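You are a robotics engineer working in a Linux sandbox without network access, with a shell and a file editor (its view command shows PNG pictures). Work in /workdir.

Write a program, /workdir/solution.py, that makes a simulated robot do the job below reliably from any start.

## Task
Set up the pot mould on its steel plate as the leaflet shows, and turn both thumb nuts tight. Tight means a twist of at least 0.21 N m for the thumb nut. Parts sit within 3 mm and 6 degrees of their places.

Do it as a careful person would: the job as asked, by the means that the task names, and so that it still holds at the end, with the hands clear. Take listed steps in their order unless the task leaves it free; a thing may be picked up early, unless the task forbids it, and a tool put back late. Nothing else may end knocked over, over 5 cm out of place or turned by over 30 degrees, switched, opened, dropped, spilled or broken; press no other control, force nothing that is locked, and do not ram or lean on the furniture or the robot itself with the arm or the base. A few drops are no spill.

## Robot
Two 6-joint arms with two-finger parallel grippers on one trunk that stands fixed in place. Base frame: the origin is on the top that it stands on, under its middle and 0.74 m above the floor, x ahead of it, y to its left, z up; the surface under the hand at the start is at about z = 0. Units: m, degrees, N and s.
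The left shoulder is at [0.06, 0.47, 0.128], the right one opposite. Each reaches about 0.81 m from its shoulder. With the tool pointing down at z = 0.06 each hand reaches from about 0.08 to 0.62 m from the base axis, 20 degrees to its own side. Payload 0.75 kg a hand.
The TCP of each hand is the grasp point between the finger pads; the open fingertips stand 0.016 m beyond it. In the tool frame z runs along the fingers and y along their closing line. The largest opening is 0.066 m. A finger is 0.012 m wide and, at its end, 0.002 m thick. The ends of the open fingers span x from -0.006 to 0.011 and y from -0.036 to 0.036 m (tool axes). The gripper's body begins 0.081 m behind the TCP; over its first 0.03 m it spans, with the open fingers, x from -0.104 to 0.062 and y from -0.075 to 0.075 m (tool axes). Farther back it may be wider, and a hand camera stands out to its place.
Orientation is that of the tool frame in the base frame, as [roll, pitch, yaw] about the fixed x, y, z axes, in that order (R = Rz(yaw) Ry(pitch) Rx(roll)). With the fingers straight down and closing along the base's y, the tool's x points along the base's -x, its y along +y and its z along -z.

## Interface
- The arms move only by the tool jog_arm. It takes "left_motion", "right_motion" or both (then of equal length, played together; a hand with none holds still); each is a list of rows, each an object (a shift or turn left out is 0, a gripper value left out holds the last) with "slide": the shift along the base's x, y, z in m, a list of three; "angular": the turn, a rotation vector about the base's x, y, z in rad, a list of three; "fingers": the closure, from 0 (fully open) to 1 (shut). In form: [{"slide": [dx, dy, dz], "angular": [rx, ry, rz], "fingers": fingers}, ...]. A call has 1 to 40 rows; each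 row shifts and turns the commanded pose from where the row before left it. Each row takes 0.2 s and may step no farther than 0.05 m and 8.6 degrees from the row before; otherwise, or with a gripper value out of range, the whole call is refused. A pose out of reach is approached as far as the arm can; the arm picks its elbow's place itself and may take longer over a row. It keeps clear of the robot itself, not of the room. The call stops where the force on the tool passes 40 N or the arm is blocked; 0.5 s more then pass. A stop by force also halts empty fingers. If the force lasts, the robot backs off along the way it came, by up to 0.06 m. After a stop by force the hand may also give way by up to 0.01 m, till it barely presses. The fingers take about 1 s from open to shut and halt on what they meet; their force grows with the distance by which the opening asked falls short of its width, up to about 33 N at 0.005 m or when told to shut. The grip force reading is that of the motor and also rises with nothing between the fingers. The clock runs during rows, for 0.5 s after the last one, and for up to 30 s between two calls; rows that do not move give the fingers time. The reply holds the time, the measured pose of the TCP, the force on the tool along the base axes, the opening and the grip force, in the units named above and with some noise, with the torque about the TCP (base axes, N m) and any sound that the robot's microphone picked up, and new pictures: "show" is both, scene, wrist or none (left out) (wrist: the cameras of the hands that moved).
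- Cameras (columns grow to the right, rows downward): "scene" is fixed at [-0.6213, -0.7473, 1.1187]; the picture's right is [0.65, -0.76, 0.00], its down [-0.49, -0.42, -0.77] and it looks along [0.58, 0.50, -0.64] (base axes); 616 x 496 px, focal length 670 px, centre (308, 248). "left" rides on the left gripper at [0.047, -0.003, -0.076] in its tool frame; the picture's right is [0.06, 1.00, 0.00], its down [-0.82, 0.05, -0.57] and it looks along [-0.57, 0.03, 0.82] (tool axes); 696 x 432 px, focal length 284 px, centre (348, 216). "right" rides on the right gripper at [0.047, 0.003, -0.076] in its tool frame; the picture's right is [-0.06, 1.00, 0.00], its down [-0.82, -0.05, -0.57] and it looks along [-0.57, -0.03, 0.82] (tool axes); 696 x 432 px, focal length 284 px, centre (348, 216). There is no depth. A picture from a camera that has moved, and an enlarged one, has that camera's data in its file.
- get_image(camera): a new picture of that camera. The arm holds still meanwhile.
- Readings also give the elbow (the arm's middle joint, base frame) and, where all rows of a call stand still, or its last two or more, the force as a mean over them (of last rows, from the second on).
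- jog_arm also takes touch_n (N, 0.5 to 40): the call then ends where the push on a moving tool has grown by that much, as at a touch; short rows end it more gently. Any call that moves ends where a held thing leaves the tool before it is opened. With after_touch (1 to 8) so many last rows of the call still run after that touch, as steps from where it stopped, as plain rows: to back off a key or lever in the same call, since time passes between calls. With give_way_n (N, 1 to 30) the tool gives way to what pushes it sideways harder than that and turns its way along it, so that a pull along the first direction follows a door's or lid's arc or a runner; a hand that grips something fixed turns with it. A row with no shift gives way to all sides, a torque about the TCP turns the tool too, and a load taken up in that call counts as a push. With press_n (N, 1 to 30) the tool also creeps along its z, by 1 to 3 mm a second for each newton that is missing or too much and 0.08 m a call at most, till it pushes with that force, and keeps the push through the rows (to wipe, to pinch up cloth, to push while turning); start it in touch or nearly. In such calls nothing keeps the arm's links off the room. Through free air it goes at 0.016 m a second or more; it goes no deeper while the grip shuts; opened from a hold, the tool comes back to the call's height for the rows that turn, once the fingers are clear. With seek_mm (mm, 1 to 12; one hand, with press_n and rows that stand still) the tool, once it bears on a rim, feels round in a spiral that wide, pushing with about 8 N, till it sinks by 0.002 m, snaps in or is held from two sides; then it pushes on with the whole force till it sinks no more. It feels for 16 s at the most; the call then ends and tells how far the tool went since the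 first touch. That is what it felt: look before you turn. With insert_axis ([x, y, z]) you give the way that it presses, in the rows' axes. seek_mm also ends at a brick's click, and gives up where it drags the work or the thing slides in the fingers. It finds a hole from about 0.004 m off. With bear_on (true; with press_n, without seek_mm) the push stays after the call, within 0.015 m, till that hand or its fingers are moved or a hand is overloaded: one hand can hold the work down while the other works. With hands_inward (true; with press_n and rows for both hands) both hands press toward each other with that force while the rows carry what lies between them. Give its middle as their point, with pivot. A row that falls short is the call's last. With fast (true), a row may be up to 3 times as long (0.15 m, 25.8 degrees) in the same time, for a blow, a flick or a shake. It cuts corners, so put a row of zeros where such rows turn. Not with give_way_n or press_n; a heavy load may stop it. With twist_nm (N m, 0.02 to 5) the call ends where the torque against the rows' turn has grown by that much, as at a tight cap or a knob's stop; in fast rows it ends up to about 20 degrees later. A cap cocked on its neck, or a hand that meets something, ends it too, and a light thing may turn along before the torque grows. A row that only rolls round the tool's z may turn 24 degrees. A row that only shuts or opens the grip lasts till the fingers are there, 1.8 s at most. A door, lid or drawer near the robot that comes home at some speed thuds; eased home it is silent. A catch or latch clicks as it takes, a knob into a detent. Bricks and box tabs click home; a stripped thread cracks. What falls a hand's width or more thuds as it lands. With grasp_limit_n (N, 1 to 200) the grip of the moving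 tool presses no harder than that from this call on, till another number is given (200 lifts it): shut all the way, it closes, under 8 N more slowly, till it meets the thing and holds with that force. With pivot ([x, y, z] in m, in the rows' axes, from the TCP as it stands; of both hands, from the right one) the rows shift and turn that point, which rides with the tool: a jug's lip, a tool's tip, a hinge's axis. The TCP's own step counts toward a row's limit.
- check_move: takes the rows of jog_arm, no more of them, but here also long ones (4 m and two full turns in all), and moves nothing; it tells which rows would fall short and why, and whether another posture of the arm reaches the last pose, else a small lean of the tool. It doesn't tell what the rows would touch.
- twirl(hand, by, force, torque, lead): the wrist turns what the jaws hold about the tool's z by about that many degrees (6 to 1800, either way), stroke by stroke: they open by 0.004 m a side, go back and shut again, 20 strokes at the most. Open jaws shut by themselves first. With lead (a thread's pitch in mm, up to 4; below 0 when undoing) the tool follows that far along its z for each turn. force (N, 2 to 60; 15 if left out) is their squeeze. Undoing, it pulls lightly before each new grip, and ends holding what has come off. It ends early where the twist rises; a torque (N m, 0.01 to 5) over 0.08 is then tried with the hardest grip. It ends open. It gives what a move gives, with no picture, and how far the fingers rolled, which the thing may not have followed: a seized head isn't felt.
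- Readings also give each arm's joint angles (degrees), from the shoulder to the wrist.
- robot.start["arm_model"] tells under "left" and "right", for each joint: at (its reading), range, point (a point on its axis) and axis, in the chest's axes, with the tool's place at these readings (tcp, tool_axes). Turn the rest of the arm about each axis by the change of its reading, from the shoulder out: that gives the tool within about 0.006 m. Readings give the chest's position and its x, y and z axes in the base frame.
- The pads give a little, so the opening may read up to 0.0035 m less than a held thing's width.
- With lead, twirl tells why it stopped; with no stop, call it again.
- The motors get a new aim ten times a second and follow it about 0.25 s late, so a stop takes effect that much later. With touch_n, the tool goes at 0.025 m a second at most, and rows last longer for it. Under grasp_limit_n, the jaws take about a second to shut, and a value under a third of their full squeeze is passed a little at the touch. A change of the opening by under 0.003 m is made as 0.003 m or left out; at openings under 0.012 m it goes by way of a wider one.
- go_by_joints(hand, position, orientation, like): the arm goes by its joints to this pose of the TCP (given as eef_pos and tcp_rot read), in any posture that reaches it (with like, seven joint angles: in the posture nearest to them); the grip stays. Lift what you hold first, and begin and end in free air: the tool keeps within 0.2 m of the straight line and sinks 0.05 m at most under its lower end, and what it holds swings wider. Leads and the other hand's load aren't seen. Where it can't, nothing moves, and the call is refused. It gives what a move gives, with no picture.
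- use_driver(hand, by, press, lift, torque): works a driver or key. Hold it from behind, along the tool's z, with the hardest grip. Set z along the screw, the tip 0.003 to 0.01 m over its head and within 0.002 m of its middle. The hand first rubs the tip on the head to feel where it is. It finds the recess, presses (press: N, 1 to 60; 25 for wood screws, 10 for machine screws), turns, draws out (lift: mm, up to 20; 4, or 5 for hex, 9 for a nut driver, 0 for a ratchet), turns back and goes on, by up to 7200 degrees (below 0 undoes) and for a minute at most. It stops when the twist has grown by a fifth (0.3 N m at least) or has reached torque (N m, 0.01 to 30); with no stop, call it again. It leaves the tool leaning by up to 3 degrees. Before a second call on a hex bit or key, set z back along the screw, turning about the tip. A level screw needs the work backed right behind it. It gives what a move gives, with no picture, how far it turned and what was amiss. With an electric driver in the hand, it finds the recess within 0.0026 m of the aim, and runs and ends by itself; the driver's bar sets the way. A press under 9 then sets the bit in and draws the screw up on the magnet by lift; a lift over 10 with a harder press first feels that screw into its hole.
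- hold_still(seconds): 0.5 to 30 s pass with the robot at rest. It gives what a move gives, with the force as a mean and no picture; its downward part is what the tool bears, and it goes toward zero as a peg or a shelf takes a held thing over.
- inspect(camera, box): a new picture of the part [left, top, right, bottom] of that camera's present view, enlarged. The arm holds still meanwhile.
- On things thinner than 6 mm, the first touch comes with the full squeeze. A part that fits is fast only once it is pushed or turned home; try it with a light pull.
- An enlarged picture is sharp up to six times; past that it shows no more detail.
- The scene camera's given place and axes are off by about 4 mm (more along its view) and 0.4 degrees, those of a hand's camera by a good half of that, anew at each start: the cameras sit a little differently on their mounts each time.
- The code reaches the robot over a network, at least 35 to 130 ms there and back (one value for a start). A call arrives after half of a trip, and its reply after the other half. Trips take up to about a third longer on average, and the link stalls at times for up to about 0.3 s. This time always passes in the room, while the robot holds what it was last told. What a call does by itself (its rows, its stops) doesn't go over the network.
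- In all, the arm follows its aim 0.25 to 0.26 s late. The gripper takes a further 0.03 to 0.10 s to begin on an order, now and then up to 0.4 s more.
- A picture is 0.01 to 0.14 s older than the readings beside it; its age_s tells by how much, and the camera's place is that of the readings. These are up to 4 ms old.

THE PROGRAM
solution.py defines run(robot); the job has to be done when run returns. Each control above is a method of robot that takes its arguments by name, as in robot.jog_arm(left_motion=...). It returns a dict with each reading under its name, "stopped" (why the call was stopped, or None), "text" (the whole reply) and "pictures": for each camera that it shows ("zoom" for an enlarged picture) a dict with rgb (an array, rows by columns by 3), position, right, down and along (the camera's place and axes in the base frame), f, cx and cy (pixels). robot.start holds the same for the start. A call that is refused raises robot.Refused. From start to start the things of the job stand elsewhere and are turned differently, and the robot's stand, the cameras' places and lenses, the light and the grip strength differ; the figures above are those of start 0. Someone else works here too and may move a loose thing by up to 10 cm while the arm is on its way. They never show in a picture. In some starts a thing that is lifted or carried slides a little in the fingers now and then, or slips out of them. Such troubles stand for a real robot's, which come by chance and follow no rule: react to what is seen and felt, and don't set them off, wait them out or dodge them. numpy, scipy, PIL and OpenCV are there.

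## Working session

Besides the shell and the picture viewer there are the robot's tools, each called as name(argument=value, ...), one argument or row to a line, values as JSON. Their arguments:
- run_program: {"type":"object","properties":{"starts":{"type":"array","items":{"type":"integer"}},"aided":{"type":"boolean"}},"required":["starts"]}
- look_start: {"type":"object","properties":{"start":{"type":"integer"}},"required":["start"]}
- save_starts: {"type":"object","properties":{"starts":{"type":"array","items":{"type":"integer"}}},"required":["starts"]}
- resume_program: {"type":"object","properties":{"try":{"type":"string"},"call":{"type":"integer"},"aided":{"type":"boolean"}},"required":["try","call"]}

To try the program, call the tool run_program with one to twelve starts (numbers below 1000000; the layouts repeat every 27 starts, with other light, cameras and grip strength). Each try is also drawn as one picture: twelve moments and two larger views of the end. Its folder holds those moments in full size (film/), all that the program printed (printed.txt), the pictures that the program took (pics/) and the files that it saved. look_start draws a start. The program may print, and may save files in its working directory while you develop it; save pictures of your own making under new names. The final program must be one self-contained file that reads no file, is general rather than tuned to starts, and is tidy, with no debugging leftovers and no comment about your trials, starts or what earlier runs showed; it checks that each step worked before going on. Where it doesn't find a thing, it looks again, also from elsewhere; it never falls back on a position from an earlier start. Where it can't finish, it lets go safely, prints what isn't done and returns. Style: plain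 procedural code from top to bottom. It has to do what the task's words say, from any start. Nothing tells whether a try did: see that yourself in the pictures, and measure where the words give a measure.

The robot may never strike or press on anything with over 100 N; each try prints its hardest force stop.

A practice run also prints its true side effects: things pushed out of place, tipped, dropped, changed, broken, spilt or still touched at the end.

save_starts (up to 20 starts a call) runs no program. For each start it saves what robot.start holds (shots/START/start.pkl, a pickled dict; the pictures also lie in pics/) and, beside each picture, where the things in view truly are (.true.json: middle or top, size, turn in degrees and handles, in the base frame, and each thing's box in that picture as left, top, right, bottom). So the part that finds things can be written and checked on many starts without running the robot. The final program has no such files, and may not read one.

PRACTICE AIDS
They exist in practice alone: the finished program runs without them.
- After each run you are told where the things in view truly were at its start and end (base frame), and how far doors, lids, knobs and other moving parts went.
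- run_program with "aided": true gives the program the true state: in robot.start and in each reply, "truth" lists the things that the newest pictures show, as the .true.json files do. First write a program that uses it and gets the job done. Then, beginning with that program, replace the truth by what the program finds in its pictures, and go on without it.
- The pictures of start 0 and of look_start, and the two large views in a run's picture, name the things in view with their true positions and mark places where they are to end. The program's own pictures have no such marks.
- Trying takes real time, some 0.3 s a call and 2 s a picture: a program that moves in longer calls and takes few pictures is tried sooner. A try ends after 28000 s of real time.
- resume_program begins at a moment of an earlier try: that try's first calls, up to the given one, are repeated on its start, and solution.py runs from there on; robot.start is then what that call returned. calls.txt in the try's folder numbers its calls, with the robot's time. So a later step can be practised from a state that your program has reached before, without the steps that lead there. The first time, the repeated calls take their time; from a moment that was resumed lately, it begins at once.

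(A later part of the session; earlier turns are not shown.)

```bash
cd /workdir; cat src/fit.py src/shapes.py src/kin.py
```

```text
# ---------------------------------------------------------------- matching shapes to pictures
# A node is a pose that hangs on a parent node (or on the base frame), with or without a shape.
# A view is a picture with the node of its camera.

def node(T, shape=None, parent=None):
    return {"T": T, "shape": shape, "parent": parent}


def world(n):
    return n["T"] if n["parent"] is None else world(n["parent"]) @ n["T"]


def hangs_on(n, ancestor):
    return n is not None and (n is ancestor or hangs_on(n["parent"], ancestor))


def camera_pose(picture):
    axes = np.array([picture["right"], picture["down"], picture["along"]], float).T
    return pose(picture["position"], Rotation.from_matrix(axes).as_matrix())


def make_view(picture, camera):
    rgb = np.asarray(picture["rgb"], np.uint8)
    return {"rgb": rgb, "tone": cv2.GaussianBlur(np.log(np.float32(rgb) + 25), (0, 0), 0.7), "camera": camera,
            "f": picture["f"], "centre": np.array([picture["cx"], picture["cy"]]) - 0.5,
            "size": np.array(rgb.shape[1::-1]), "robot": [], "fields": {}}


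def project(view, points):
    """Pixels and depths of points of the base frame."""
    p = carry(inv(world(view["camera"])), points)
    return view["centre"] + view["f"] * p[..., :2] / np.maximum(p[..., 2:], 1e-3), p[..., 2]


def in_frame(view, pixels, border=2):
    return ((pixels >= border) & (pixels <= view["size"] - 1 - border)).all(-1)


def hidden(eye, points, bodies):
    """Which points the bodies hide from the eye."""
    covered = np.zeros(len(points), bool)
    rays = points - eye
    for body in bodies:
        shape, T = body["shape"], world(body)
        to_middle = carry(T, shape["middle"]) - eye
        t = np.clip(rays @ to_middle / (rays ** 2).sum(1), 0, 1)
        near = np.flatnonzero(~covered & (np.linalg.norm(t[:, None] * rays - to_middle, axis=1) < shape["radius"]))
        if len(near):
            normals, offsets = shape["planes"][:, :3], shape["planes"][:, 3] + 0.06 * MM
            d0 = normals @ carry(inv(T), eye) + offsets
            d1 = carry(inv(T), points[near]) @ normals.T + offsets
            cross = d0 / np.where(d0 == d1, 1e-12, d0 - d1)
            enter = np.where(d0 > 0, np.where(d1 > 0, 2, cross), 0)
            leave = np.where((d0 <= 0) & (d1 > 0), cross, 1)
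            enter, leave = np.maximum.reduceat(enter, shape["firsts"], 1), np.minimum.reduceat(leave, shape["firsts"], 1)
            covered[near] = ((enter > 0) & (enter < leave)).any(1)
    return covered


def outline(view, body, bodies, spacing=4.0):
    """The body's edge points that the view shows, with their tangents, in the body's frame."""
    shape, T = body["shape"], world(body)
    eye = world(view["camera"])[:3, 3]
    points, tangents = [shape["points"]], [shape["tangents"]]
    for x, radius, z0, z1 in shape["rods"]:
        away = carry(inv(T), eye)[:2] - (x, 0)
        if np.hypot(*away) > 1.2 * radius:
            z = np.arange(z0 + 0.75 * MM, z1, 1.5 * MM)
            for side in (-1, 1):
                a = np.arctan2(away[1], away[0]) + side * np.arccos(radius / np.hypot(*away))
                points.append(np.c_[0 * z + x + radius * np.cos(a), 0 * z + radius * np.sin(a), z])
                tangents.append(np.tile((0.0, 0.0, 1.0), (len(z), 1)))
    points, tangents = np.concatenate(points), np.concatenate(tangents)
    pixels, depth = project(view, carry(T, points))
    step = np.linalg.norm(project(view, carry(T, points + MM * tangents))[0] - pixels, axis=1)
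    keep = np.flatnonzero(in_frame(view, pixels, 4) & (depth > 0.01) & (step > 0.2 * MM * view["f"] / depth))
    travelled = np.cumsum(np.minimum(1.5 * step[keep] / spacing, 1))
    keep = keep[np.diff(np.floor(travelled), prepend=0) > 0]
    keep = keep[~hidden(eye, carry(T, points[keep]), bodies + view["robot"])]
    return points[keep], tangents[keep]


def edge_normals(view, T, points, tangents):
    pixels = project(view, carry(T, points))[0]
    d = project(view, carry(T, points + 0.2 * MM * tangents))[0] - pixels
    return pixels, np.c_[-d[:, 1], d[:, 0]] / np.linalg.norm(d, axis=1, keepdims=True)


def sample(image, pixels):
    pixels = pixels.astype(np.float32)
    return cv2.remap(image, pixels[..., 0], pixels[..., 1], cv2.INTER_LINEAR, borderMode=cv2.BORDER_REPLICATE)


def edge_offsets(view, pixels, normals, reach):
    """Offsets along the normals of the likeliest few edges, and how clear each is (0 to 1)."""
    steps = np.arange(-np.ceil(reach) - 4, np.ceil(reach) + 5)
    line = pixels[:, None] + steps[:, None] * normals[:, None]
    side = normals[:, None, ::-1] * (1, -1)
    profile = sum(sample(view["tone"], line + k * side) for k in (-1.5, 0, 1.5)) / 3
    slope = (profile[:, 2:] - profile[:, :-2]) / 2
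    strength = np.linalg.norm(slope, axis=2)
    before, here, after = strength[:, 2:-4], strength[:, 3:-3], strength[:, 4:-2]
    sharp = here - np.minimum(strength[:, :-6], strength[:, 6:])
    offsets = steps[4:-4] + np.clip((after - before) / (2 * np.maximum(2 * here - before - after, 1e-6)), -0.5, 0.5)
    clear = np.where((here >= before) & (here > after), sharp ** 2 / (sharp ** 2 + 0.03 ** 2) * (sharp > 0.008), 0)
    best = np.argsort(-clear * np.exp(-0.5 * (offsets / reach) ** 2), 1)[:, :4]
    return np.take_along_axis(offsets, best, 1), np.take_along_axis(clear, best, 1)


def fit(views, targets, bodies, free, reaches):
    """Move the free nodes until the targets' edges lie on the edges in the views.

    free lists (node, its expected pose, six standard deviations in its own axes); bodies may hide edges;
    reaches are the shrinking search distances in mm. Gives the covariance of the free nodes and, for each
    target, the share of its shown edge points that were matched and their number."""
    prior = block_diag(*[T[:3, :3] / part ** 2 @ T[:3, :3].T for _, T, sigma in free for part in sigma.reshape(2, 3)])
    for reach in reaches:
        found = []
        for view in views:
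            for k, target in enumerate(targets):
                points, tangents = outline(view, target, bodies)
                if len(points):
                    pixels, normals = edge_normals(view, world(target), points, tangents)
                    scale = view["f"] * MM / np.median(project(view, carry(world(target), points))[1])
                    width = max(reach * scale, 1.5)
                    offsets, clear = edge_offsets(view, pixels, normals, width)
                    found.append((view, k, points, normals, (pixels * normals).sum(1)[:, None] + offsets, clear, width, scale))
        for narrowing in (0.6, 0.45, 0.35):
            H = prior.copy()
            g = prior @ np.concatenate([gap(n["T"], expected) for n, expected, _ in free])
            matched = np.zeros((len(targets), 2))
            for view, k, points, normals, places, clear, width, scale in found:
                p = carry(world(targets[k]), points)
                pixels, depth = project(view, p)
                misses = places - (pixels * normals).sum(1)[:, None]
                likely = clear * np.exp(-0.5 * (misses / (narrowing * width)) ** 2)
                total = likely.sum(1)
                miss = (likely * misses).sum(1) / (total + 1e-9)
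                weight = total / (total + 0.25) / (1.0 + (0.3 * scale) ** 2)
                pull = np.c_[normals * view["f"], -((pixels - view["centre"]) * normals).sum(1)] / depth[:, None]
                pull = pull @ world(view["camera"])[:3, :3].T
                J = np.zeros((len(p), len(prior)))
                for i, (n, _, _) in enumerate(free):
                    sign = hangs_on(targets[k], n) - hangs_on(view["camera"], n)
                    if sign:
                        axes = np.eye(3) if n["parent"] is None else world(n["parent"])[:3, :3]
                        J[:, 6 * i:6 * i + 6] = sign * np.c_[pull @ axes, np.cross(p - world(n)[:3, 3], pull) @ axes]
                H += J.T @ (J * weight[:, None])
                g += J.T @ (weight * miss)
                matched[k] += ((clear > 0.2) & (abs(misses) < max(1.0, 0.4 * scale))).any(1).sum(), len(p)
            change = np.linalg.solve(H, g)
            for i, (n, _, _) in enumerate(free):
                n["T"] = nudged(n["T"], change[6 * i:6 * i + 6])
    return np.linalg.inv(H), matched[:, 0] / np.maximum(matched[:, 1], 1), matched[:, 1]


def edge_field(view, blur):
    """How strong an edge lies near each pixel, for eight directions of its normal."""
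    if blur not in view["fields"]:
        tone = cv2.GaussianBlur(view["tone"], (0, 0), 0.6)
        gx, gy = cv2.Sobel(tone, -1, 1, 0, scale=1 / 8), cv2.Sobel(tone, -1, 0, 1, scale=1 / 8)
        xx, xy, yy = (gx * gx).sum(2), (gx * gy).sum(2), (gy * gy).sum(2)
        strength = np.sqrt(xx + yy)
        strength = np.maximum(strength - cv2.morphologyEx(strength, cv2.MORPH_OPEN, np.ones((5, 5), np.uint8)), 0)
        strength = strength ** 2 / (strength ** 2 + 0.03 ** 2)
        direction = np.arctan2(2 * xy, xx - yy) / 2
        disc = cv2.getStructuringElement(cv2.MORPH_ELLIPSE, (2 * int(blur) + 1,) * 2)
        layers = [strength * np.cos(direction - k * np.pi / 8) ** 16 for k in range(8)]
        view["fields"][blur] = np.array([cv2.GaussianBlur(cv2.dilate(np.uint8(255 * a), disc), (0, 0), 0.5 + blur / 2)
                                         for a in layers])
    return view["fields"][blur]


def edge_scores(view, body, bodies, poses, blur, most=300):
    """The summed edge support for the body at each of these poses near its own, and the number of points."""
    points, tangents = outline(view, body, bodies)
    if not len(points):
        return np.zeros(len(poses)), 0
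    some = np.linspace(0, len(points) - 1, min(most, len(points))).astype(int)
    normals = edge_normals(view, world(body), points[some], tangents[some])[1]
    layer = np.round(np.arctan2(normals[:, 1], normals[:, 0]) * 8 / np.pi).astype(int) % 8
    pixels = project(view, carry_all(poses, points[some]))[0]
    u = np.clip(np.round(pixels), 0, view["size"] - 1).astype(int)
    support = edge_field(view, blur)[layer, u[..., 1], u[..., 0]] * in_frame(view, pixels)
    return support.mean(1) / 255 * len(points), len(points)


def pose_grid(T, pivot, *ranges):
    """Poses round T: every mix of these shifts (mm) and turns (degrees) about the pivot."""
    d = np.stack(np.meshgrid(*ranges, indexing="ij"), -1).reshape(-1, 6)
    R = turn(np.radians(d[:, 3:]))
    poses = np.tile(np.eye(4), (len(d), 1, 1))
    poses[:, :3, :3] = R @ T[:3, :3]
    poses[:, :3, 3] = R @ (T[:3, 3] - pivot) + pivot + d[:, :3] * MM
    return poses
# ---------------------------------------------------------------- the parts and the hands
# A part's origin is the middle of its foot; x runs along it. A long wall's grooves face +y.

def plate_shape():
    solids = [block(-130, 130, -80, 80, 0, 10), block(-130, -79, -80, 80, 10, 16), block(79, 130, -80, 80, 10, 16),
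              block(-79, 79, 53, 80, 10, 16), block(-79, 79, -80, -53, 10, 16)]
    rods, rings = [], []
    for s in (-1, 1):
        rods += [(40 * s, 4, 10, 18), (108 * s, 8, 16, 72), (108 * s, 3.9, 72, 101)]
        rings += [(40 * s, 4, 10), (40 * s, 2, 22), (108 * s, 8, 16), (108 * s, 8, 72), (108 * s, 3, 102)]
    return make_shape(solids, rods, rings, painted=slice(5))


def long_wall_shape():
    solids = chamfered(-78, 78, -6, 2, 0, 62, 2.0) + [block(-50, 50, -10, -6, 23, 29)]
    for x0, x1 in ((-78, -71.5), (-60.6, 60.6), (71.5, 78)):
        solids += chamfered(x0, x1, 0, 6, 0, 62, 1.0)
    return make_shape(solids)


def collar_shape():
    return make_shape([block(-86.6, 86.6, 52.7, 60.6, 0, 12), block(-86.6, 86.6, -60.6, -52.7, 0, 12),
                       block(78.7, 86.6, -52.7, 52.7, 0, 12), block(-86.6, -78.7, -52.7, 52.7, 0, 12),
                       block(-12, 12, 60.6, 84.6, 0, 12), block(-12, 12, -84.6, -60.6, 0, 12)])


def on_board(x, up):
    """A point of the leaflet's leaning face."""
    return x, -96.5 + up * np.sin(np.radians(28)), 3 + up * np.cos(np.radians(28))


def leaflet_shape():
    solids = [solid([on_board(-210, 0), on_board(210, 0), (210, 96.5, 3), (-210, 96.5, 3)],
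                    [on_board(-210, 297), on_board(210, 297), (210, 48, 265), (-210, 48, 265)], True)]
    lines = [(on_board(-210, up), on_board(210, up)) for up in (0, 96, 182, 268, 297)]
    lines += [(on_board(x, 0), on_board(x, 297)) for x in (-210, 210)]
    lines += [(on_board(x, up), on_board(x, 268)) for x, up in ((-100, 96), (0, 10), (100, 96))]
    return make_shape(solids, lines=lines, pitch=4)


def fixture_shape():
    """The camera mast and the arms' feet."""
    solids = [solid(circle(0, 55, 0, 10), circle(0, 55, 85, 10), True),
              solid(circle(0, 30, 85, 8), circle(-170, 30, 550, 8), True), block(-210, -40, -60, 60, 550, 740)]
    for y in (-470, 470):
        solids += [solid(circle(60, radius, 0, 8) + (0, y, 0), circle(60, radius, top, 8) + (0, y, 0), True)
                   for radius, top in ((108, 22), (75, 165))] + [block(-140, 0, y - 60, y + 60, 0, 50)]
    return make_shape(solids, pitch=1000)


def guard_shape():
    """The space round the arms' feet that the robot keeps its hands out of."""
    solids = [solid(circle(60, 120, 0, 24) + (0, y, 0), circle(60, 120, 75, 24) + (0, y, 0), True) for y in (-470, 470)]
    return make_shape(solids + [block(-140, 60, y - 72, y + 72, 0, 85) for y in (-470, 470)], pitch=1000)


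def finger_shape(s):
    """One finger in the tool frame, with its face at y = 0 and its back toward s."""
    def ring(x0, x1, y0, y1, z):
        return [(x0, s * y0, z), (x1, s * y0, z), (x1, s * y1, z), (x0, s * y1, z)]
    solids = [solid(ring(-1.5, 9.5, -0.3, 2, 16), ring(-24, 23, 3, 24, -42), True),
              solid(ring(-24, 27, 2, 26, -42), ring(-30, 33, 2, 28, -56), True),
              solid(ring(-30, 33, 2, 28, -56), ring(-30, 27, 2, 28, -81), True)]
    lines = [((9, 0, 15.6), (-0.95, 0, 15.55)), ((-0.95, 0, 15.55), (-19.1, s * 5.06, -34)),
             ((9, s * 1.24, 15.6), (17.5, s * 16.2, -24))]
    return make_shape(solids, lines=lines)


SHAPES = {
    "plate": plate_shape(),
    "core": make_shape([block(-54, 54, -28, 28, 0, 46)], rings=[(-26, 5.7, 46), (26, 5.7, 46)]),
    "long wall": long_wall_shape(),
    "end wall": make_shape(chamfered(-43.6, 43.6, -5, 5, 0, 62, 1.5)),
    "collar": collar_shape(),
    "bar": make_shape([block(-122, 122, -13, 13, 0, 14)],
                      rings=[(-108, 4.5, 14), (108, 4.5, 14), (-26, 5.4, 14), (26, 5.4, 14)]),
    "pin": make_shape([solid(circle(0, 3.5, 0, 10), circle(0, 5, 2, 10), True)], rods=[(0, 5, 2, 45), (0, 8.9, 45, 59.5)],
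                      rings=[(0, 8.9, 45), (0, 8.8, 59.8)], painted=slice(2, 3)),
    "nut": make_shape([solid(circle(0, 16, 6, 8), circle(0, 16, 18, 8)), solid(circle(0, 10, 0, 16), circle(0, 10, 6, 16), True)],
                      rings=[(0, 4.2, 18)], painted=slice(1)),
    "holder": make_shape([block(-50, 50, -18, 18, 0, 22)], rings=[(-26, 6, 22), (26, 6, 22)]),
    "leaflet": leaflet_shape(),
}
FINGERS = {-1: finger_shape(-1), 1: finger_shape(1)}
FIXTURES, GUARD = fixture_shape(), node(pose(), guard_shape())
UPPER_ARM_SHAPE = make_shape([block(-22, 22, -54, 54, 0, 322), block(22, 85, -54, 54, 275, 322)], pitch=1000)
FOREARM_SHAPE = make_shape([block(-28, 28, -50, 50, -28, 200), block(-36, 36, -45, 45, 200, 330)], pitch=1000)
HAND_SHAPE = make_shape([block(-36, 36, -75, 75, -130, -81), block(-36, 36, -42, 42, -220, -130),
                         block(-104, -36, -26, 26, -145, -81), block(36, 62, -15, 15, -111, -81)], pitch=1000)
# ---------------------------------------------------------------- the arms' geometry
# Joints, the same for both arms (rad): waist, shoulder, elbow, forearm roll, wrist bend, tool roll.

SHOULDER = {"left": np.array([0.06, 0.47, 0.128]), "right": np.array([0.06, -0.47, 0.128])}
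UPPER_ARM, ELBOW_OFFSET, FOREARM, WRIST_TO_TCP = 0.3, 0.06, 0.3, 0.1998


def joint_frames(side, q):
    """The frames after each joint, and last that of the tool."""
    links = [(SHOULDER[side], 2), ((0, 0, 0), 1), ((ELBOW_OFFSET, 0, UPPER_ARM), 1), ((0, 0, FOREARM), 2),
             ((0, 0, 0), 1), ((0, 0, 0), 2)]
    T, frames = np.eye(4), []
    for (shift, axis), angle in zip(links, q):
        c, s = np.cos(angle), np.sin(angle)
        T = T @ pose(shift, [[c, -s, 0], [s, c, 0], [0, 0, 1]] if axis == 2 else [[c, 0, s], [0, 1, 0], [-s, 0, c]])
        frames.append(T)
    return frames + [T @ pose((0, 0, WRIST_TO_TCP))]


def tool_pose(side, q):
    return joint_frames(side, q)[-1]


def joints_for(side, T):
    """The joints that give this tool pose, elbow up and wrist bent down, or None out of reach."""
    x, y, z = T[:3, 3] - WRIST_TO_TCP * T[:3, 2] - SHOULDER[side]
    upper, crook = np.hypot(UPPER_ARM, ELBOW_OFFSET), np.arctan2(ELBOW_OFFSET, UPPER_ARM)
    cosine = (x * x + y * y + z * z - upper ** 2 - FOREARM ** 2) / (2 * upper * FOREARM)
    if abs(cosine) > 1:
        return None
    bend = np.arccos(cosine)
    rise = np.arctan2(np.hypot(x, y), z) - np.arctan2(FOREARM * np.sin(bend), upper + FOREARM * cosine)
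    q = np.array([np.arctan2(y, x), rise - crook, bend + crook, 0, 0, 0])
    M = joint_frames(side, q[:3])[2][:3, :3].T @ T[:3, :3]
    q[3:] = np.arctan2(M[1, 2], M[0, 2]), np.arccos(np.clip(M[2, 2], -1, 1)), np.arctan2(M[2, 1], -M[2, 0])
    return q
```

```bash
cd /workdir; cat src/arm.py src/room.py
```

```text
# ---------------------------------------------------------------- the arms' state and plain moves
# An arm's "q" are its true joints: those that it reads plus the errors found by sight. Its "trim"
# is what the last look showed the hand to be off from there.

FRICTION = np.radians([0.1, 0.73, 0.35, 0.03, 0.05, 0.1])
FULL_OPENING = 0.066
ARMS, THINGS, CELL = {}, [], {}


class Failed(Exception):
    """The job can't be finished."""


class Dropped(Exception):
    """A part has left the fingers."""


def read_pose(reply, side):
    angles = Rotation.from_euler("xyz", reply[side + "_tcp_rot"], degrees=True)
    return pose(reply[side + "_eef_pos"], angles.as_matrix())


def new_arm(side, start):
    hand, read = node(pose(), HAND_SHAPE), read_pose(start, side)
    mount = inv(read) @ camera_pose(start["pictures"][side])
    joints = joints_for(side, read)
    arm = {"side": side, "hand": hand, "given mount": mount, "camera": node(mount, None, hand),
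           "fingers": {s: node(pose(), FINGERS[s], hand) for s in FINGERS}, "held": None,
           "opening": FULL_OPENING, "errors": np.zeros(12), "trim": pose(),
           "read": joints, "command": joints, "aim": joints, "way": np.ones(6), "bias": np.zeros(6)}
    update_arm(arm, read)
    return arm


def other_arm(arm):
    return ARMS["right" if arm["side"] == "left" else "left"]


def true_pose(side, read, errors):
    return tool_pose(side, read + errors[:6]) @ nudged(pose(), errors[6:])


def update_arm(arm, read=None):
    joints = None if read is None else joints_for(arm["side"], read)
    if joints is not None:
        arm["read"] = joints
    arm["q"] = arm["read"] + arm["errors"][:6]
    arm["hand"]["T"] = arm["trim"] @ true_pose(arm["side"], arm["read"], arm["errors"])
    for s, finger in arm["fingers"].items():
        finger["T"] = pose((0, s * arm["opening"] / 2, 0))


def keep_trim(arm):
    """Go on from the pose at which the hand was just seen."""
    arm["trim"] = arm["hand"]["T"] @ inv(true_pose(arm["side"], arm["read"], arm["errors"]))


def joints_to(arm, T):
    """The true joints that bring the hand to this pose."""
    q = joints_for(arm["side"], inv(arm["trim"]) @ T @ inv(nudged(pose(), arm["errors"][6:])))
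    if q is None:
        raise Failed("a pose is out of reach")
    return q


def take_reply(reply):
    for side, arm in ARMS.items():
        arm["opening"] = reply[side + "_gripper_width"]
        update_arm(arm, read_pose(reply, side))
        arm["twist"] = read_pose(reply, side)[:3, 2] @ reply[side + "_torque"]
    CELL["time"] = reply["time_s"]  #DEV
    CELL["reply"] = reply  #DEV


def rows_between(side, a, b, stride):
    count = 1
    while True:
        poses = [tool_pose(side, a + (b - a) * k / count) for k in range(count + 1)]
        steps = np.array([gap(A, B) for A, B in zip(poses, poses[1:])])
        excess = max(np.linalg.norm(steps[:, :3], axis=1).max() / stride,
                     np.linalg.norm(steps[:, 3:], axis=1).max() / min(0.14, 0.03 + 5 * stride))
        if excess <= 1:
            return [{"slide": step[:3].tolist(), "angular": step[3:].tolist()} for step in steps]
        count = max(count + 1, int(count * excess))


def move(arm, waypoints, stride=0.03, learn=1.0, opening=None, turning=True, **stops):
    """Lead the arm through these joints, making up for friction and sag. Tells whether it went all the way.

    learn is the part of the remaining error that later moves take for sag. Without turning, friction
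    is made up for as in the last move, so that the joints only ease off."""
    side, rows = arm["side"], []
    for q in waypoints:
        aim = q - arm["errors"][:6]
        arm["way"] = np.where((abs(aim - arm["aim"]) > 4e-4) & turning, np.sign(aim - arm["aim"]), arm["way"])
        command = aim + arm["bias"] + FRICTION * arm["way"]
        rows += rows_between(side, arm["command"], command, stride)
        arm["aim"], arm["command"] = aim, command
    if opening is not None:
        rows[0]["fingers"] = float(np.clip(1 - opening / FULL_OPENING, 0, 1))
    rows.append({})
    for first in range(0, len(rows), 40):
        reply = CELL["robot"].jog_arm(**{side + "_motion": rows[first:first + 40]}, **stops)
        take_reply(reply)
        log_move(arm, rows, reply)  #DEV
        if reply["stopped"] or "out of reach" in reply["text"]:
            arm["aim"] = arm["command"] = arm["read"]
            if arm["held"]:
                set_fingers(arm, 0)
            return False
    if arm["held"] and arm["opening"] < 0.003:
        raise Dropped(arm)
    learn_sag(arm, learn)
    return True


def learn_sag(arm, share):
    arm["bias"] = arm["bias"] + share * np.clip(arm["aim"] - arm["read"], -0.04, 0.04)


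def aimed_pose(arm):
    return arm["trim"] @ true_pose(arm["side"], arm["aim"], arm["errors"])


def slide(arm, goal, stride=0.01, learn=0.0):
    """Move the hand in a straight line."""
    start = aimed_pose(arm)
    d = gap(start, goal)
    count = int(max(np.linalg.norm(d[:3]), 0.15 * np.linalg.norm(d[3:])) / stride) + 1
    shares = np.r_[0.25, 1:count + 1] / count
    return move(arm, [joints_to(arm, nudged(start, d * share)) for share in shares], 2 * stride, learn)


def gauge(place, along, across):
    """The matrix that gives a sideways miss in units of what is allowed (mm) along and across the place."""
    return spin("z", -yaw_of(place))[:2, :2] / MM / [[along], [across]]


def sideways_miss(arm, goal, points, allowed):
    """How far these points of the tool frame lie beside their places at the goal, by this gauge."""
    return np.linalg.norm((carry(arm["hand"]["T"], points) - carry(goal, points))[:, :2] @ allowed.T, axis=1).max()


def settle(arm, goal, points, allowed):
    """Come down on the goal with every joint sliding, again and again, till the points are over their places.

    Tells whether the arm could move freely."""
    q, above = joints_to(arm, goal), joints_to(arm, lifted(goal, 0.01))
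    run_up = above - np.where(q >= above - 4e-4, 1, -1) * np.radians(0.55)
    for attempt in range(10):
        if attempt:
            learn_sag(arm, max(1 / attempt, 0.3))
        if not move(arm, [run_up, run_up, above, above, (above + q) / 2, q], 0.008, 0.0):
            return False
        miss = max(sideways_miss(arm, goal, points, allowed), abs(gap(arm["hand"]["T"], goal)[2]) / 0.0025)
        log("   settle", fmt(gap(goal, arm["hand"]["T"])), f"miss {miss:.2f}")  #DEV
        if miss < 1 + 0.1 * attempt:
            break
    return True


def dip(arm, goal):
    """Go on to the goal in a straight line, so briskly that the joints don't stick."""
    start = aimed_pose(arm)
    d = gap(start, goal)
    count = max(round(np.linalg.norm(d[:3]) / 0.0048), 1)
    return move(arm, [joints_to(arm, nudged(start, d * k / count)) for k in range(1, count + 1)], 0.01, 0.0)


def ease_off(arm):
    """Stop pushing on what the hand bears against."""
    move(arm, [joints_to(arm, lifted(arm["hand"]["T"], -0.002))], learn=0.0, turning=False)


def set_fingers(arm, opening):
    row = {"fingers": float(np.clip(1 - opening / FULL_OPENING, 0, 1))}
    take_reply(CELL["robot"].jog_arm(**{arm["side"] + "_motion": [row, {}, {}]}))
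    log_move(arm, [row], CELL["reply"])  #DEV
    if arm["held"] and arm["opening"] < 0.003:
        raise Dropped(arm)
# ---------------------------------------------------------------- keeping clear
# The moving arm is covered by balls (x, y, z, radius), which are tried against the shapes.

LOWEST_JOINTS = np.radians([-165, -90, 42, -115, 14, -166])
HIGHEST_JOINTS = np.radians([165, 63, 160, 115, 119, 166])
LEVERS = np.array([0.55, 0.55, 0.45, 0.22, 0.28, 0.13])
SIDE_LIMIT = 0.6
TRAVEL_ROOM = 0.016


def balls(xs, ys, zs, radius):
    return np.array([(x, y, z, radius) for x in xs for y in ys for z in zs], float) * MM


UPPER_ARM_BALLS = np.r_[balls([0], [-30, 30], [160, 205, 250, 297], 27), balls([58], [-30, 30], [297], 27)]
FOREARM_BALLS = balls([0], [0], [50, 100, 150, 200, 250, 300], 50)
HAND_BALLS = np.r_[balls([-20, 20], [-58, -20, 20, 58], [-97, -120], 21), balls([0], [0], [-160], 48),
                   balls([-58, -84], [-7, 7], [-99, -127], 25), balls([47], [0], [-90], 21)]
FINGER_BALLS = MM * np.array([(x, y, 15 - d, 1) for d in (0, 7, 14, 22, 31, 42, 56, 75)
                              for x in np.linspace(max(min(-5, -0.39 * d), -30), min(10 + 0.26 * d, 32), 3)
                              for y in (1, min(1 + 0.38 * d, 27))])


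def moved_balls(T, some):
    return np.c_[carry(T, some[:, :3]), some[:, 3]]


def gripper_balls(opening):
    finger = FINGER_BALLS + (0, opening / 2, 0, 0)
    return np.r_[HAND_BALLS, finger, finger * (1, -1, 1, 1)]


def load_balls(shape, in_hand):
    points = np.r_[shape["corners"][::2], shape["points"][::8]]
    return moved_balls(in_hand, np.c_[points, np.zeros(len(points))])


def arm_bodies(arm, q=None):
    """The arm's shapes with its load, as it stands or at these joints."""
    frames = joint_frames(arm["side"], arm["q"] if q is None else q)
    bodies = [arm["hand"], *arm["fingers"].values()] + ([arm["held"]] if arm["held"] else [])
    if q is not None:
        bodies = [node(frames[6] @ inv(arm["hand"]["T"]) @ world(body), body["shape"]) for body in bodies]
    return bodies + [node(frames[1], UPPER_ARM_SHAPE), node(frames[2], FOREARM_SHAPE)]


def known(thing):
    return thing["T"] is not None and (thing["parent"] is None or known(thing["parent"]))


def standing(*but):
    """The fixtures and all known things that no hand holds."""
    left_out = [arm["held"] for arm in ARMS.values()] + list(but)
    return [CELL["fixtures"]] + [t for t in THINGS if known(t) and not any(t is u for u in left_out)]


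def room_between(some, bodies):
    """The least distance of the balls from the bodies, up to 5 cm."""
    least = 0.05
    for body in bodies:
        shape = body["shape"]
        p = carry(inv(world(body)), some[:, :3])
        near = np.linalg.norm(p - shape["middle"], axis=1) - some[:, 3] < shape["radius"] + least
        if near.any():
            depth = p[near] @ shape["planes"][:, :3].T + shape["planes"][:, 3]
            least = min(least, (np.maximum.reduceat(depth, shape["firsts"], 1).min(1) - some[near, 3]).min())
    return least


def room_at(side, q, tool_balls, bodies, spare=0.0):
    """How far the arm keeps from the bodies (less the spare), the table, the room's walls and itself."""
    frames = joint_frames(side, q)
    upper, tool = moved_balls(frames[1], UPPER_ARM_BALLS), moved_balls(frames[6], tool_balls)
    some = np.r_[upper, moved_balls(frames[2], FOREARM_BALLS), tool]
    table = (some[:, 2] - some[:, 3])[len(upper):] - CELL["floor"]
    walls = np.minimum(SIDE_LIMIT - some[:, 1], CELL["back limit"] - some[:, 0]) - some[:, 3]
    return min(room_between(some, bodies) - spare, 3 * table.min(), walls.min() + TRAVEL_ROOM,
               room_between(tool, [node(frames[1], UPPER_ARM_SHAPE)]), room_between(tool[tool[:, 3] > 0], [GUARD]))


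def reachable(side, T):
    """The joints for this tool pose if they are well within their ranges, else None."""
    q = joints_for(side, T)
    return q if q is not None and (q > LOWEST_JOINTS).all() and (q < HIGHEST_JOINTS).all() else None


def carried_balls(arm):
    held = arm["held"]
    some = gripper_balls(arm["opening"])
    return some if held is None else np.r_[some, load_balls(held["shape"], held["T"])]


def route(arm, goal):
    """Joints to pass through on a clear way to the goal, or None."""
    side, start, some = arm["side"], arm["q"], carried_balls(arm)
    bodies = standing() + arm_bodies(other_arm(arm))
    tight = [(q, room_at(side, q, some, bodies) - 0.003) for q in (start, goal)]

    def length(*stops):
        return np.linalg.norm(np.diff(stops, axis=0) * LEVERS, axis=1).sum()

    def clear(q):
        needed = min([TRAVEL_ROOM] + [room + 0.15 * length(q, end) for end, room in tight])
        return room_at(side, q, some, bodies) >= needed

    def open_between(a, b):
        shares = np.linspace(0, 1, int(length(a, b) / 0.014) + 2)
        return all(clear(a + (b - a) * share) for k in range(4) for share in shares[(2 + k) % 4::4])

    if open_between(start, goal):
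        return [goal]
    random = np.random.default_rng(0)
    vias = start + random.uniform(-0.1, 1.1, (260, 1)) * (goal - start)
    vias += random.normal(size=(260, 6)) * random.uniform(0.1, 0.7, (260, 1)) + (0, -0.1, -0.15, 0, 0, 0)
    from_start, to_goal = [], []
    for via in sorted(np.clip(vias, LOWEST_JOINTS, HIGHEST_JOINTS), key=lambda q: length(start, q, goal)):
        if not clear(via):
            continue
        leaves, arrives = open_between(start, via), open_between(via, goal)
        if leaves and arrives:
            return [via, goal]
        from_start += [via] * leaves
        to_goal += [via] * arrives
    pairs = sorted(((a, b) for a in from_start for b in to_goal), key=lambda pair: length(start, *pair, goal))
    return next(([a, b, goal] for a, b in pairs[:150] if open_between(a, b)), None)


def eased(a, b):
    return [a + (b - a) * t * t * (3 - 2 * t) for t in np.linspace(0, 1, 8)[1:]]


def travel(arm, goal, opening=None):
    """Go to these joints by a clear way. Tells whether the arm got there."""
    arm["trim"] = pose()
    update_arm(arm)
    for _ in range(3):
        stops = route(arm, goal)
        if stops is None:
            log("  no route", arm["side"], np.degrees(arm["q"]).round(), np.degrees(goal).round())  #DEV
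            return False
        if move(arm, [q for a, b in zip([arm["q"]] + stops, stops) for q in eased(a, b)], opening=opening):
            return True
    return False


def raised(arm, inward, shoulder=-18, elbow=85, bend=105, roll=0):
    """The joints of a posture high over the table, swung inward by this many degrees."""
    return np.radians([-inward if arm["side"] == "left" else inward, shoulder, elbow, 0, bend, roll])


def make_way(arm, bodies):
    """Take the arm to a resting posture clear of these bodies."""
    for angles in itertools.product((15, 0, 35, -20), (-18, -5, -35), (85, 65, 105), (105, 70)):
        q = raised(arm, *angles)
        if room_at(arm["side"], q, carried_balls(arm), standing() + bodies, 0.025) >= TRAVEL_ROOM and travel(arm, q):
            return
    raise Failed(f"the {arm['side']} arm finds no clear way")


def reach(arm, goal, opening=None):
    """Go to these joints, if need be after the other arm has made way."""
    if not travel(arm, goal, opening):
        make_way(other_arm(arm), [body for q in np.linspace(arm["q"], goal, 4) for body in arm_bodies(arm, q)])
        if not travel(arm, goal, opening):
            raise Failed(f"the {arm['side']} arm finds no clear way")
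```

```bash
cd /workdir; cat src/plan.py src/see.py
```

```text
# ---------------------------------------------------------------- choosing grips and viewpoints

PAD = np.array([2, 0, 6]) * MM
SIGHT_LEAN = 10
TILTS = (0, -10, 10, -20, 20, -28, 28, -36, 36, -45, 45)


def grips_on(width, release, places, headings=(0, 180), roll=0, cost=0.0):
    """Tool poses in a part's frame with the pads' middle at these places, coming from its top rolled about its x.

    width lies between the pads, and the further opening release frees the part."""
    return [{"T": pose(np.array(place) * MM) @ spin("x", roll) @ spin("z", heading) @ spin("y", tilt) @ spin("x", 180)
             @ pose(-PAD), "width": width * MM, "free": min((width + release) * MM, FULL_OPENING),
             "cost": cost + abs(place[0]) / 22 + (tilt / 25) ** 2}
            for place in places for heading in headings for tilt in TILTS]


def along(xs, y, z):
    return [(sign * x, y, z) for x in xs for sign in ((1, -1) if x else (1,))]


def grips_all_round(width, height, depth, inset, xs):
    """The grips on the bottom and the sides of a block that has fallen over."""
    return (grips_on(width, 10, along(xs, 0, depth), roll=180)
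            + grips_on(height, 10, along(xs, inset, height / 2), roll=-90)
            + grips_on(height, 10, along(xs, -inset, height / 2), roll=90))


GRIPS = {
    "core": grips_on(56, 10, along((0, 20, 38), 0, 33)) + grips_all_round(56, 46, 13, 12, (0, 25)),
    "long wall": grips_on(12, 7, along((0, 15, 30, 50, 68), 0, 50)) + grips_all_round(12, 62, 12, 4, (0, 25, 50)),
    "end wall": grips_on(10, 6, along((0, 12, 30), 0, 54)) + grips_all_round(10, 62, 10, 5, (0, 22)),
    "collar": (grips_on(24, 8, [(0, -73, 10), (0, 73, 10)], (90, 270))
               + grips_on(7.9, 10, along((35,), 56.6, 10) + along((35,), -56.6, 10), cost=1)),
    "bar": grips_on(26, 10, along((0, 15, 45, 70), 0, 12)),
    "pin": grips_on(17.8, 10, [(0, 0, 57)], range(0, 360, 30)),
    "nut": (grips_on(29.6, 9, [(0, 0, 17)], np.arange(22.5, 360, 45))
            + grips_on(29.6, 9, [(0, 0, 8)], np.arange(22.5, 360, 45), 180)),
}


def strain(q):
    """A cost that grows as the joints near the ends of their ranges."""
    slack = np.degrees(np.minimum(q - LOWEST_JOINTS, HIGHEST_JOINTS - q))
    return (np.maximum(1 - slack / 18, 0) ** 2).sum() + (q[3] / 1.5) ** 2 + 0.2 * (q[5] / np.pi) ** 2


def off_part(tool, distance):
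    """The tool's pose moved upward along the faces of its fingers."""
    way = np.array([0, 0, 1]) - tool[2, 1] * tool[:3, 1]
    return pose(tool[:3, 3] + distance * way / np.linalg.norm(way), tool[:3, :3])


def way_up(side, part, place, grip, opening, room, rise):
    """The joints from the grip on a part at this place up into the open, or None if that way isn't clear."""
    gripper, bodies = gripper_balls(opening), standing(part)
    loaded = np.r_[gripper, gripper_balls(FULL_OPENING), load_balls(part["shape"], inv(grip))]
    path = []
    for height in np.arange(0, 0.19, 0.012):
        q = reachable(side, off_part(place @ grip, height))
        if q is None or room_at(side, q, gripper, bodies) < min(room + 0.05 * height, TRAVEL_ROOM):
            return None
        path.append(q)
        if (height >= rise and room_at(side, q, loaded, bodies) >= TRAVEL_ROOM
                and room_between(moved_balls(tool_pose(side, q), gripper), [node(place, part["shape"])]) >= TRAVEL_ROOM):
            return path
    return None


def standoff(tool, grip):
    """How far the tool has to stay back from this pose to keep its fingertips off the table."""
    tips = [(x, y, 0.016) for x in (-0.004, 0.01) for y in (-grip["free"] / 2, grip["free"] / 2)]
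    return max(0.002 - carry(tool, tips)[:, 2].min(), 0) / -tool[2, 2]


def best_move(part, start, ends, most_cost=20):
    """The easiest way for one hand to take the part from the start to one of the ends, or None."""
    options = []
    for side, (number, grip) in itertools.product(ARMS, enumerate(GRIPS[part["kind"]])):
        tool = start @ grip["T"]
        usable = tool[2, 2] < -0.6 and grip["cost"] < most_cost and (side, number) not in part.get("barred", ())
        first = reachable(side, lifted(tool, 0.05)) if usable else None
        for end in ends if first is not None else ():
            there = end @ grip["T"]
            last = reachable(side, lifted(there, 0.05)) if there[2, 2] < -0.6 and abs(there[2, 1]) < 0.1 else None
            if last is not None and (back := np.ceil(max(standoff(tool, grip), standoff(there, grip)) / MM)) < 8:
                total = grip["cost"] + strain(first) + strain(last) + 0.1 * abs(first[5] - last[5]) + (back / 6) ** 2
                options.append((total + 3 * abs(tool[2, 1]), side, number, back, end))
    options.sort(key=lambda option: option[0])
    best = {"cost": most_cost}
    for spare, room, extra in ((0.016, 0.005, 0), (0.008, 0.002, 1.0)):
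        ways = {}
        for cost, side, number, back, end in options[:250]:
            if cost + extra >= best["cost"]:
                break
            grip = GRIPS[part["kind"]][number]
            T, opening = grip["T"] @ pose((0, 0, -back * MM)), min(grip["width"] + spare, FULL_OPENING)
            if (side, number, back) not in ways:
                clear = room_between(moved_balls(T, HAND_BALLS), [node(pose(), part["shape"])]) > 0.004
                ways[side, number, back] = clear and way_up(side, part, start, T, opening, room, 0.06)
            down = ways[side, number, back] and way_up(side, part, end, T, grip["free"], 0.0008, 0.048)
            if down:
                best = dict(grip, T=T, cost=cost + extra, side=side, number=number, end=end, opening=opening,
                            up=ways[side, number, back], down=down, seated=False)
    return best if "side" in best else None


def free_spots(part, rest):
    """Places on the table between the arms with room for the part in this turn and the fingers, the nearest first."""
    bodies = standing(part)
    rest = on_table(pose(-rest[:3, :3] @ part["shape"]["middle"], rest[:3, :3])[None], part["shape"])[0]
    around = load_balls(part["shape"], rest)
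    places = [np.array([x, y]) for x in np.arange(0.09, min(0.55, CELL["back limit"] - 0.1), 0.03)
              for y in np.arange(-0.33, 0.34, 0.03)]
    for x, y in sorted(places, key=lambda p: max(np.linalg.norm(p - shoulder[:2]) for shoulder in SHOULDER.values())):
        for yaw in (0, 45, 90, 135):
            if room_between(moved_balls(flat(x, y, yaw), around), bodies) > 0.02:
                yield [flat(x, y, yaw + half) @ rest for half in (0, 180)]


def plan_move(part, seats):
    """The next move of an upright part: to one of its seats, or first to a spot from which that is easier."""
    start = world(part)
    best = best_move(part, start, seats)
    if best:
        best["seated"] = True
    for count, spots in enumerate(free_spots(part, pose())):
        if part["kind"] in ("pin", "nut"):
            if count % 4:
                continue
            spots = [spots[0] @ spin("z", yaw) for yaw in range(0, 360, 45)]
        limit = (best["cost"] if best else 20) - 2.5
        if limit < 1 or count > (60 if best else 400):
            break
        first = best_move(part, start, spots, limit)
        onward = first and best_move(part, first["end"], seats, limit - first["cost"])
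        if onward:
            best = dict(first, cost=first["cost"] + onward["cost"] + 2.5)
    return best


def outward(arm, point):
    """The heading from the arm's shoulder to the point."""
    return np.degrees(np.arctan2(*(point - SHOULDER[arm["side"]])[1::-1]))


def viewpoint(arm, points, distance, dip, heading, bodies, roll=0):
    """Joints at which the camera sees the points past its fingers, about from this distance, dip and heading."""
    side, some, mount = arm["side"], carried_balls(arm), arm["camera"]["T"]
    middle, options = (points.min(0) + points.max(0)) / 2, []
    for swing, drop, stretch, twist in itertools.product((0, -18, 18, -40, 40, -75, 75), (0, -12, 12, -27, 27, 42),
                                                         (1, 0.8, 1.25), (0, -35, 35, -80, 80)):
        sight = pose(middle) @ spin("z", heading + swing) @ spin("y", 90 + dip + drop) @ pose((0, 0, -distance * stretch))
        tool = sight @ spin("z", roll + twist) @ spin("y", SIGHT_LEAN) @ pose(-mount[:3, 3])
        q = reachable(side, tool)
        if q is not None:
            cost = (swing / 30) ** 2 + (drop / 25) ** 2 + ((stretch - 1) / 0.3) ** 2 + (twist / 70) ** 2 + strain(q)
            options.append((cost, q, tool))
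    tall = [body for body in bodies if corners_of(body)[:, 2].max() > 0.125]
    best = (np.inf, None)
    for cost, q, tool in sorted(options, key=lambda option: option[0])[:300]:
        if cost < best[0] and room_at(side, q, some, bodies, 0.015) >= TRAVEL_ROOM:
            lens = dict(CELL["lenses"][side], camera=node(tool @ mount))
            fingers = [node(tool @ finger["T"], finger["shape"]) for finger in arm["fingers"].values()]
            seen = in_frame(lens, project(lens, points)[0], 8) & ~hidden((tool @ mount)[:3, 3], points, tall + fingers)
            if seen.any() and cost + 5 * (1 - seen.mean()) < best[0]:
                best = cost + 5 * (1 - seen.mean()), q
    return best[1]
# ---------------------------------------------------------------- looking and measuring

ERROR_SPREAD = np.r_[np.radians([0.7, 0.7, 0.7, 3, 3, 3]), spread(1, 0.3)]
HAND_SPREAD = spread(1.2, 0.3)
UPRIGHT_SPREAD = spread((0.5, 0.5, 0.003), (0.003, 0.003, 0.3))


def ranged(reach, step):
    return np.arange(-round(reach / step), round(reach / step) + 1) * step


def all_bodies():
    return standing() + [body for arm in ARMS.values() for body in arm_bodies(arm)]


def middle_of(thing):
    return carry(world(thing), thing["shape"]["middle"])


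def corners_of(*things):
    return np.concatenate([carry(world(thing), thing["shape"]["corners"]) for thing in things])


def snap(name, points=None):
    """A new view by this camera, enlarged round the points where that is worth it."""
    lens = CELL["lenses"][name]
    size = lens["size"]
    pixels = np.array([(0, 0), size]) if points is None else np.clip(project(lens, points)[0], 0, size)
    half = size * max(((np.ptp(pixels, axis=0) + 24) / size).max(), 1 / 5) / 2
    if half[0] > 0.42 * size[0]:
        picture = CELL["robot"].get_image(camera=name)["pictures"][name]
    else:
        middle = np.clip((pixels.min(0) + pixels.max(0)) / 2, half, size - half)
        box = [int(edge) for edge in np.r_[middle - half, middle + half]]
        picture = CELL["robot"].inspect(camera=name, box=box)["pictures"]["zoom"]
    return make_view(picture, lens["camera"])


def snapshot(view, anchor=None):
    """A copy of the view, with its camera and the robot in it fixed as they are now, or tied to the anchor."""
    frame = pose() if anchor is None else inv(world(anchor))
    robot = [node(frame @ world(body), body["shape"], anchor) for arm in ARMS.values() for body in arm_bodies(arm)]
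    camera = node(frame @ world(view["camera"]), None, anchor)
    return dict(view, camera=camera, robot=robot + [CELL["fixtures"]], fields={})


def fit_mount(arm, views):
    """Find where the camera really sits from the fingers' edges in its views."""
    fingers, shifts = list(arm["fingers"].values()), ranged(6, 1)
    arm["camera"]["T"] = arm["given mount"]
    hand = arm["hand"]["T"]
    grid = pose_grid(pose(), np.zeros(3), shifts, shifts, shifts, [0], [0], [0])
    scores = sum(edge_scores(view, finger, [], hand @ grid @ finger["T"], 2)[0] for finger in fingers for view in views)
    arm["camera"]["T"] = inv(grid[scores.argmax()]) @ arm["given mount"]
    result = fit(views, fingers, [], [(arm["camera"], arm["given mount"], spread(2.5, 0.02))], [1, 0.6, 0.4])
    log("mount", arm["side"], fmt(gap(arm["given mount"], arm["camera"]["T"])), result[1].round(2))  #DEV


def sight_plate(arm, view, doubt):
    """Find the hand's pose from the plate in its view, if it is off by up to doubt degrees, and keep the sighting.

    Gives the view, tied to the plate, in a list that is empty if the plate wasn't seen."""
    hand, plate, bodies, views = arm["hand"], CELL["plate"], all_bodies(), []
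    angles = ranged(doubt, 0.7)
    grid = pose_grid(pose(), world(arm["camera"])[:3, 3], [0], [0], [0], angles, angles, ranged(doubt, 1.5))
    scores = edge_scores(view, plate, bodies, grid @ plate["T"], 3, 200)[0]
    hand["T"] = inv(grid[scores.argmax()]) @ hand["T"]
    covariance, share, count = fit([view], [plate], bodies, [(hand, hand["T"], spread(15, 3))], [8, 5, 3, 2, 1.5])
    log("sight", arm["side"], np.degrees(arm["read"]).round(), fmt(gap(true_pose(arm["side"], arm["read"], arm["errors"]), hand["T"])), share.round(2), count)  #DEV
    keep(view, [plate], "sight")  #DEV
    if share[0] > 0.55 and count[0] > 120:
        weights = np.linalg.cholesky(np.linalg.inv(4 * covariance + np.diag(spread(0.3, 0.06) ** 2))).T
        CELL["sightings"].append((arm["side"], arm["read"], inv(plate["T"]) @ hand["T"], weights))
        views.append(snapshot(view, plate))
        solve_errors()
    update_arm(arm)
    return views


def solve_errors():
    """Find the joints' errors and the plate's place that best explain all sightings."""
    sigma, first = np.r_[ERROR_SPREAD, ERROR_SPREAD, 0.02, 0.02, 0.05], CELL["plate"]["T"]

    def unpack(z):
        x = z * sigma
        return {"left": x[:12], "right": x[12:24]}, nudged(first, np.array([x[24], x[25], 0, 0, 0, x[26]]))

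    def misfit(z):
        errors, plate = unpack(z)
        misses = np.array([weights @ gap(plate @ seen, true_pose(side, read, errors[side]))
                           for side, read, seen, weights in CELL["sightings"]])
        return np.r_[z, (misses / (1 + (misses ** 2).sum(1, keepdims=True) / 60) ** 0.25).ravel()]

    result = least_squares(misfit, np.r_[np.r_[ARMS["left"]["errors"], ARMS["right"]["errors"]] / sigma[:24], 0, 0, 0],
                           method="lm", ftol=1e-4)
    errors, CELL["plate"]["T"] = unpack(result.x)
    CELL["misfit"] = np.linalg.norm(result.fun[27:].reshape(-1, 6), axis=1).round(1)  #DEV
    for side, arm in ARMS.items():
        arm["errors"] = errors[side]
        update_arm(arm)


def sightings_by(arm):
    return sum(sighting[0] == arm["side"] for sighting in CELL["sightings"])


def calibrate(arm):
    """Learn the arm's errors by looking at the plate from several sides. Gives the views."""
    shots, views = [], []
    for distance, dip, swing, roll in ((0.27, 70, 25, 55), (0.27, 70, -25, -55), (0.33, 38, 35, -25), (0.33, 38, -35, 25),
                                       (0.24, 88, 0, 0), (0.3, 55, 0, 0), (0.26, 50, 0, 85), (0.26, 50, 0, -85),
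                                       (0.35, 60, 15, 30), (0.35, 60, -15, -30)):
        if len(views) >= 5:
            break
        points = carry(CELL["plate"]["T"], [(-0.04, 0, 0.02), (0.04, 0, 0.02)])
        q = viewpoint(arm, points, distance, dip, outward(arm, points.mean(0)) + swing,
                      standing() + arm_bodies(other_arm(arm)), roll)
        if q is not None and travel(arm, q):
            shots.append(snap(arm["side"]))
            if len(shots) == 2:
                fit_mount(arm, shots)
            views += sight_plate(arm, shots[-1], 9 if sightings_by(arm) < 2 else 4)
    if len(views) < 3:
        raise Failed(f"the {arm['side']} hand's camera doesn't show the plate clearly")
    return views


def search_near(views, thing, shifts, turns, bodies, lengthwise=None, blur=2):
    """Put the thing at the likeliest of the poses round its own, level with it."""
    T = world(thing)
    frame = flat(*middle_of(thing)[:2], yaw_of(T))
    shifts_along = shifts if lengthwise is None else lengthwise
    grid = frame @ pose_grid(pose(), np.zeros(3), shifts_along, shifts, [0], [0], [0], turns) @ inv(frame) @ T
    best = grid[sum(edge_scores(view, thing, bodies, grid, blur, 150)[0] for view in views).argmax()]
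    thing["T"] = thing["T"] @ inv(T) @ best


def look_at_part(arm, part):
    """Measure a part on the table from the hand above it. Tells whether it is there."""
    hand, before, bodies, results = arm["hand"], part["T"], all_bodies(), []
    views = [snap(arm["side"], corners_of(part) + 0.02 * np.sign(corners_of(part) - middle_of(part)))]
    read, doubt = hand["T"], spread((5, 5, 0.3), (0.2, 0.2, 4))
    for part["T"] in look_alikes(part):
        hand["T"] = read
        search_near(views, part, ranged(12, 1), ranged(6, 1.5), bodies, ranged(12 + 120 * part["shape"]["radius"], 1.5))
        _, share, count = fit(views, [part], bodies, [(part, part["T"], doubt), (hand, read, HAND_SPREAD)], [2, 1.2, 0.8])
        results.append((share[0] * (count[0] > 30), part["T"], hand["T"]))
    share, part["T"], hand["T"] = max(results, key=lambda result: result[0])
    log("  look", part["kind"], fmt(gap(before, part["T"])), "hand", fmt(gap(read, hand["T"])), np.round([r[0] for r in results], 2), count)  #DEV
    keep(views[0], [part], "look")  #DEV
    if share > 0.55:
        keep_trim(arm)
    update_arm(arm)
    return share > 0.55


def restore(free):
    for n, T, _ in free:
        n["T"] = T


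def sight_mould(views, mould, bodies, hands):
    """Find the hands' poses from the mould in their views, and the mould's if it has been shifted."""
    plate = mould[0]
    if fit(views, mould, bodies, hands, [3, 2])[1][0] > 0.45:
        return
    restore(hands)
    before = plate["T"]  #DEV
    search_near(views, plate, ranged(36, 3), ranged(12, 1.5), bodies, blur=4)
    share = fit(views, mould, bodies, hands + [(plate, plate["T"], spread((4, 4, 0.003), (0.003, 0.003, 2)))], [4, 3, 2])[1]
    log("  PLATE", fmt(gap(before, plate["T"])), share.round(2))  #DEV
    if share[0] < 0.42:
        restore(hands)
        plate["T"] = None
        raise Failed("the plate isn't in its place")


def look_at_work(arm, part, *trials):
    """Measure the part and the hand against the mould, with both hands' cameras. Tells whether the part is there.

    A trial holds poses to try for the part, in the frame that it hangs on, and six standard deviations.
    A later trial counts only if it fits clearly better."""
    watcher, plate, bodies = other_arm(arm), CELL["plate"], all_bodies()
    mould = [plate] + [thing for thing in THINGS if thing["parent"] is plate and thing is not part]
    mould *= int(np.linalg.norm((middle_of(part) - middle_of(plate))[:2]) < 0.125)
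    views = [snap(arm["side"]), snap(watcher["side"], corners_of(part, *mould[:1]))]
    if part["shape"]["radius"] < 0.04:
        around = middle_of(part) + 0.035 * np.r_[np.eye(3), -np.eye(3)]
        views += [snap(arm["side"], around), snap(watcher["side"], around)]
    free = [(a["hand"], a["hand"]["T"], HAND_SPREAD) for a in (arm, watcher)]
    if mould:
        sight_mould(views[:2], mould, bodies, free)
    walls = [thing for thing in mould if thing["kind"] == "long wall" and part["kind"] in ("long wall", "end wall")]
    free += [(wall, wall["T"], UPRIGHT_SPREAD) for wall in walls]
    start, results = [(n, n["T"], None) for n in [part] + [n for n, _, _ in free]], []
    for poses, doubt in trials:
        restore(start)
        frame = world(part) @ inv(part["T"])
        part["T"] = poses[sum(edge_scores(view, part, bodies, frame @ poses, 2, 120)[0] for view in views).argmax()]
        _, share, count = fit(views, [part] + mould, bodies, free + [(part, part["T"], doubt)], [2, 1.2, 0.8])
        results.append((share[0] - 0.05 * len(results), share, count, [(n, n["T"], None) for n, _, _ in start]))
    _, share, count, poses = max(results, key=lambda result: result[0])
    restore(poses)
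    log("  work", part["kind"], fmt(gap(start[0][1], part["T"])), "hand", fmt(gap(free[0][1], arm["hand"]["T"])), np.round([r[1][0] for r in results], 2), share[1:].round(2), count, [fmt(gap(T, n["T"])) for n, T, _ in free[2:]])  #DEV
    for view in views: keep(view, [part] + mould, "work")  #DEV
    for a in (arm, watcher):
        keep_trim(a)
    for wall, matched, shown in zip(mould, share[1:], count[1:]):
        if any(wall is other for other in walls) and matched < 0.4 and shown > 150:
            wall.update(T=None, parent=None)
            raise Failed("a long wall has fallen over")
    return share[0] > 0.45 and count[0] > 30
```

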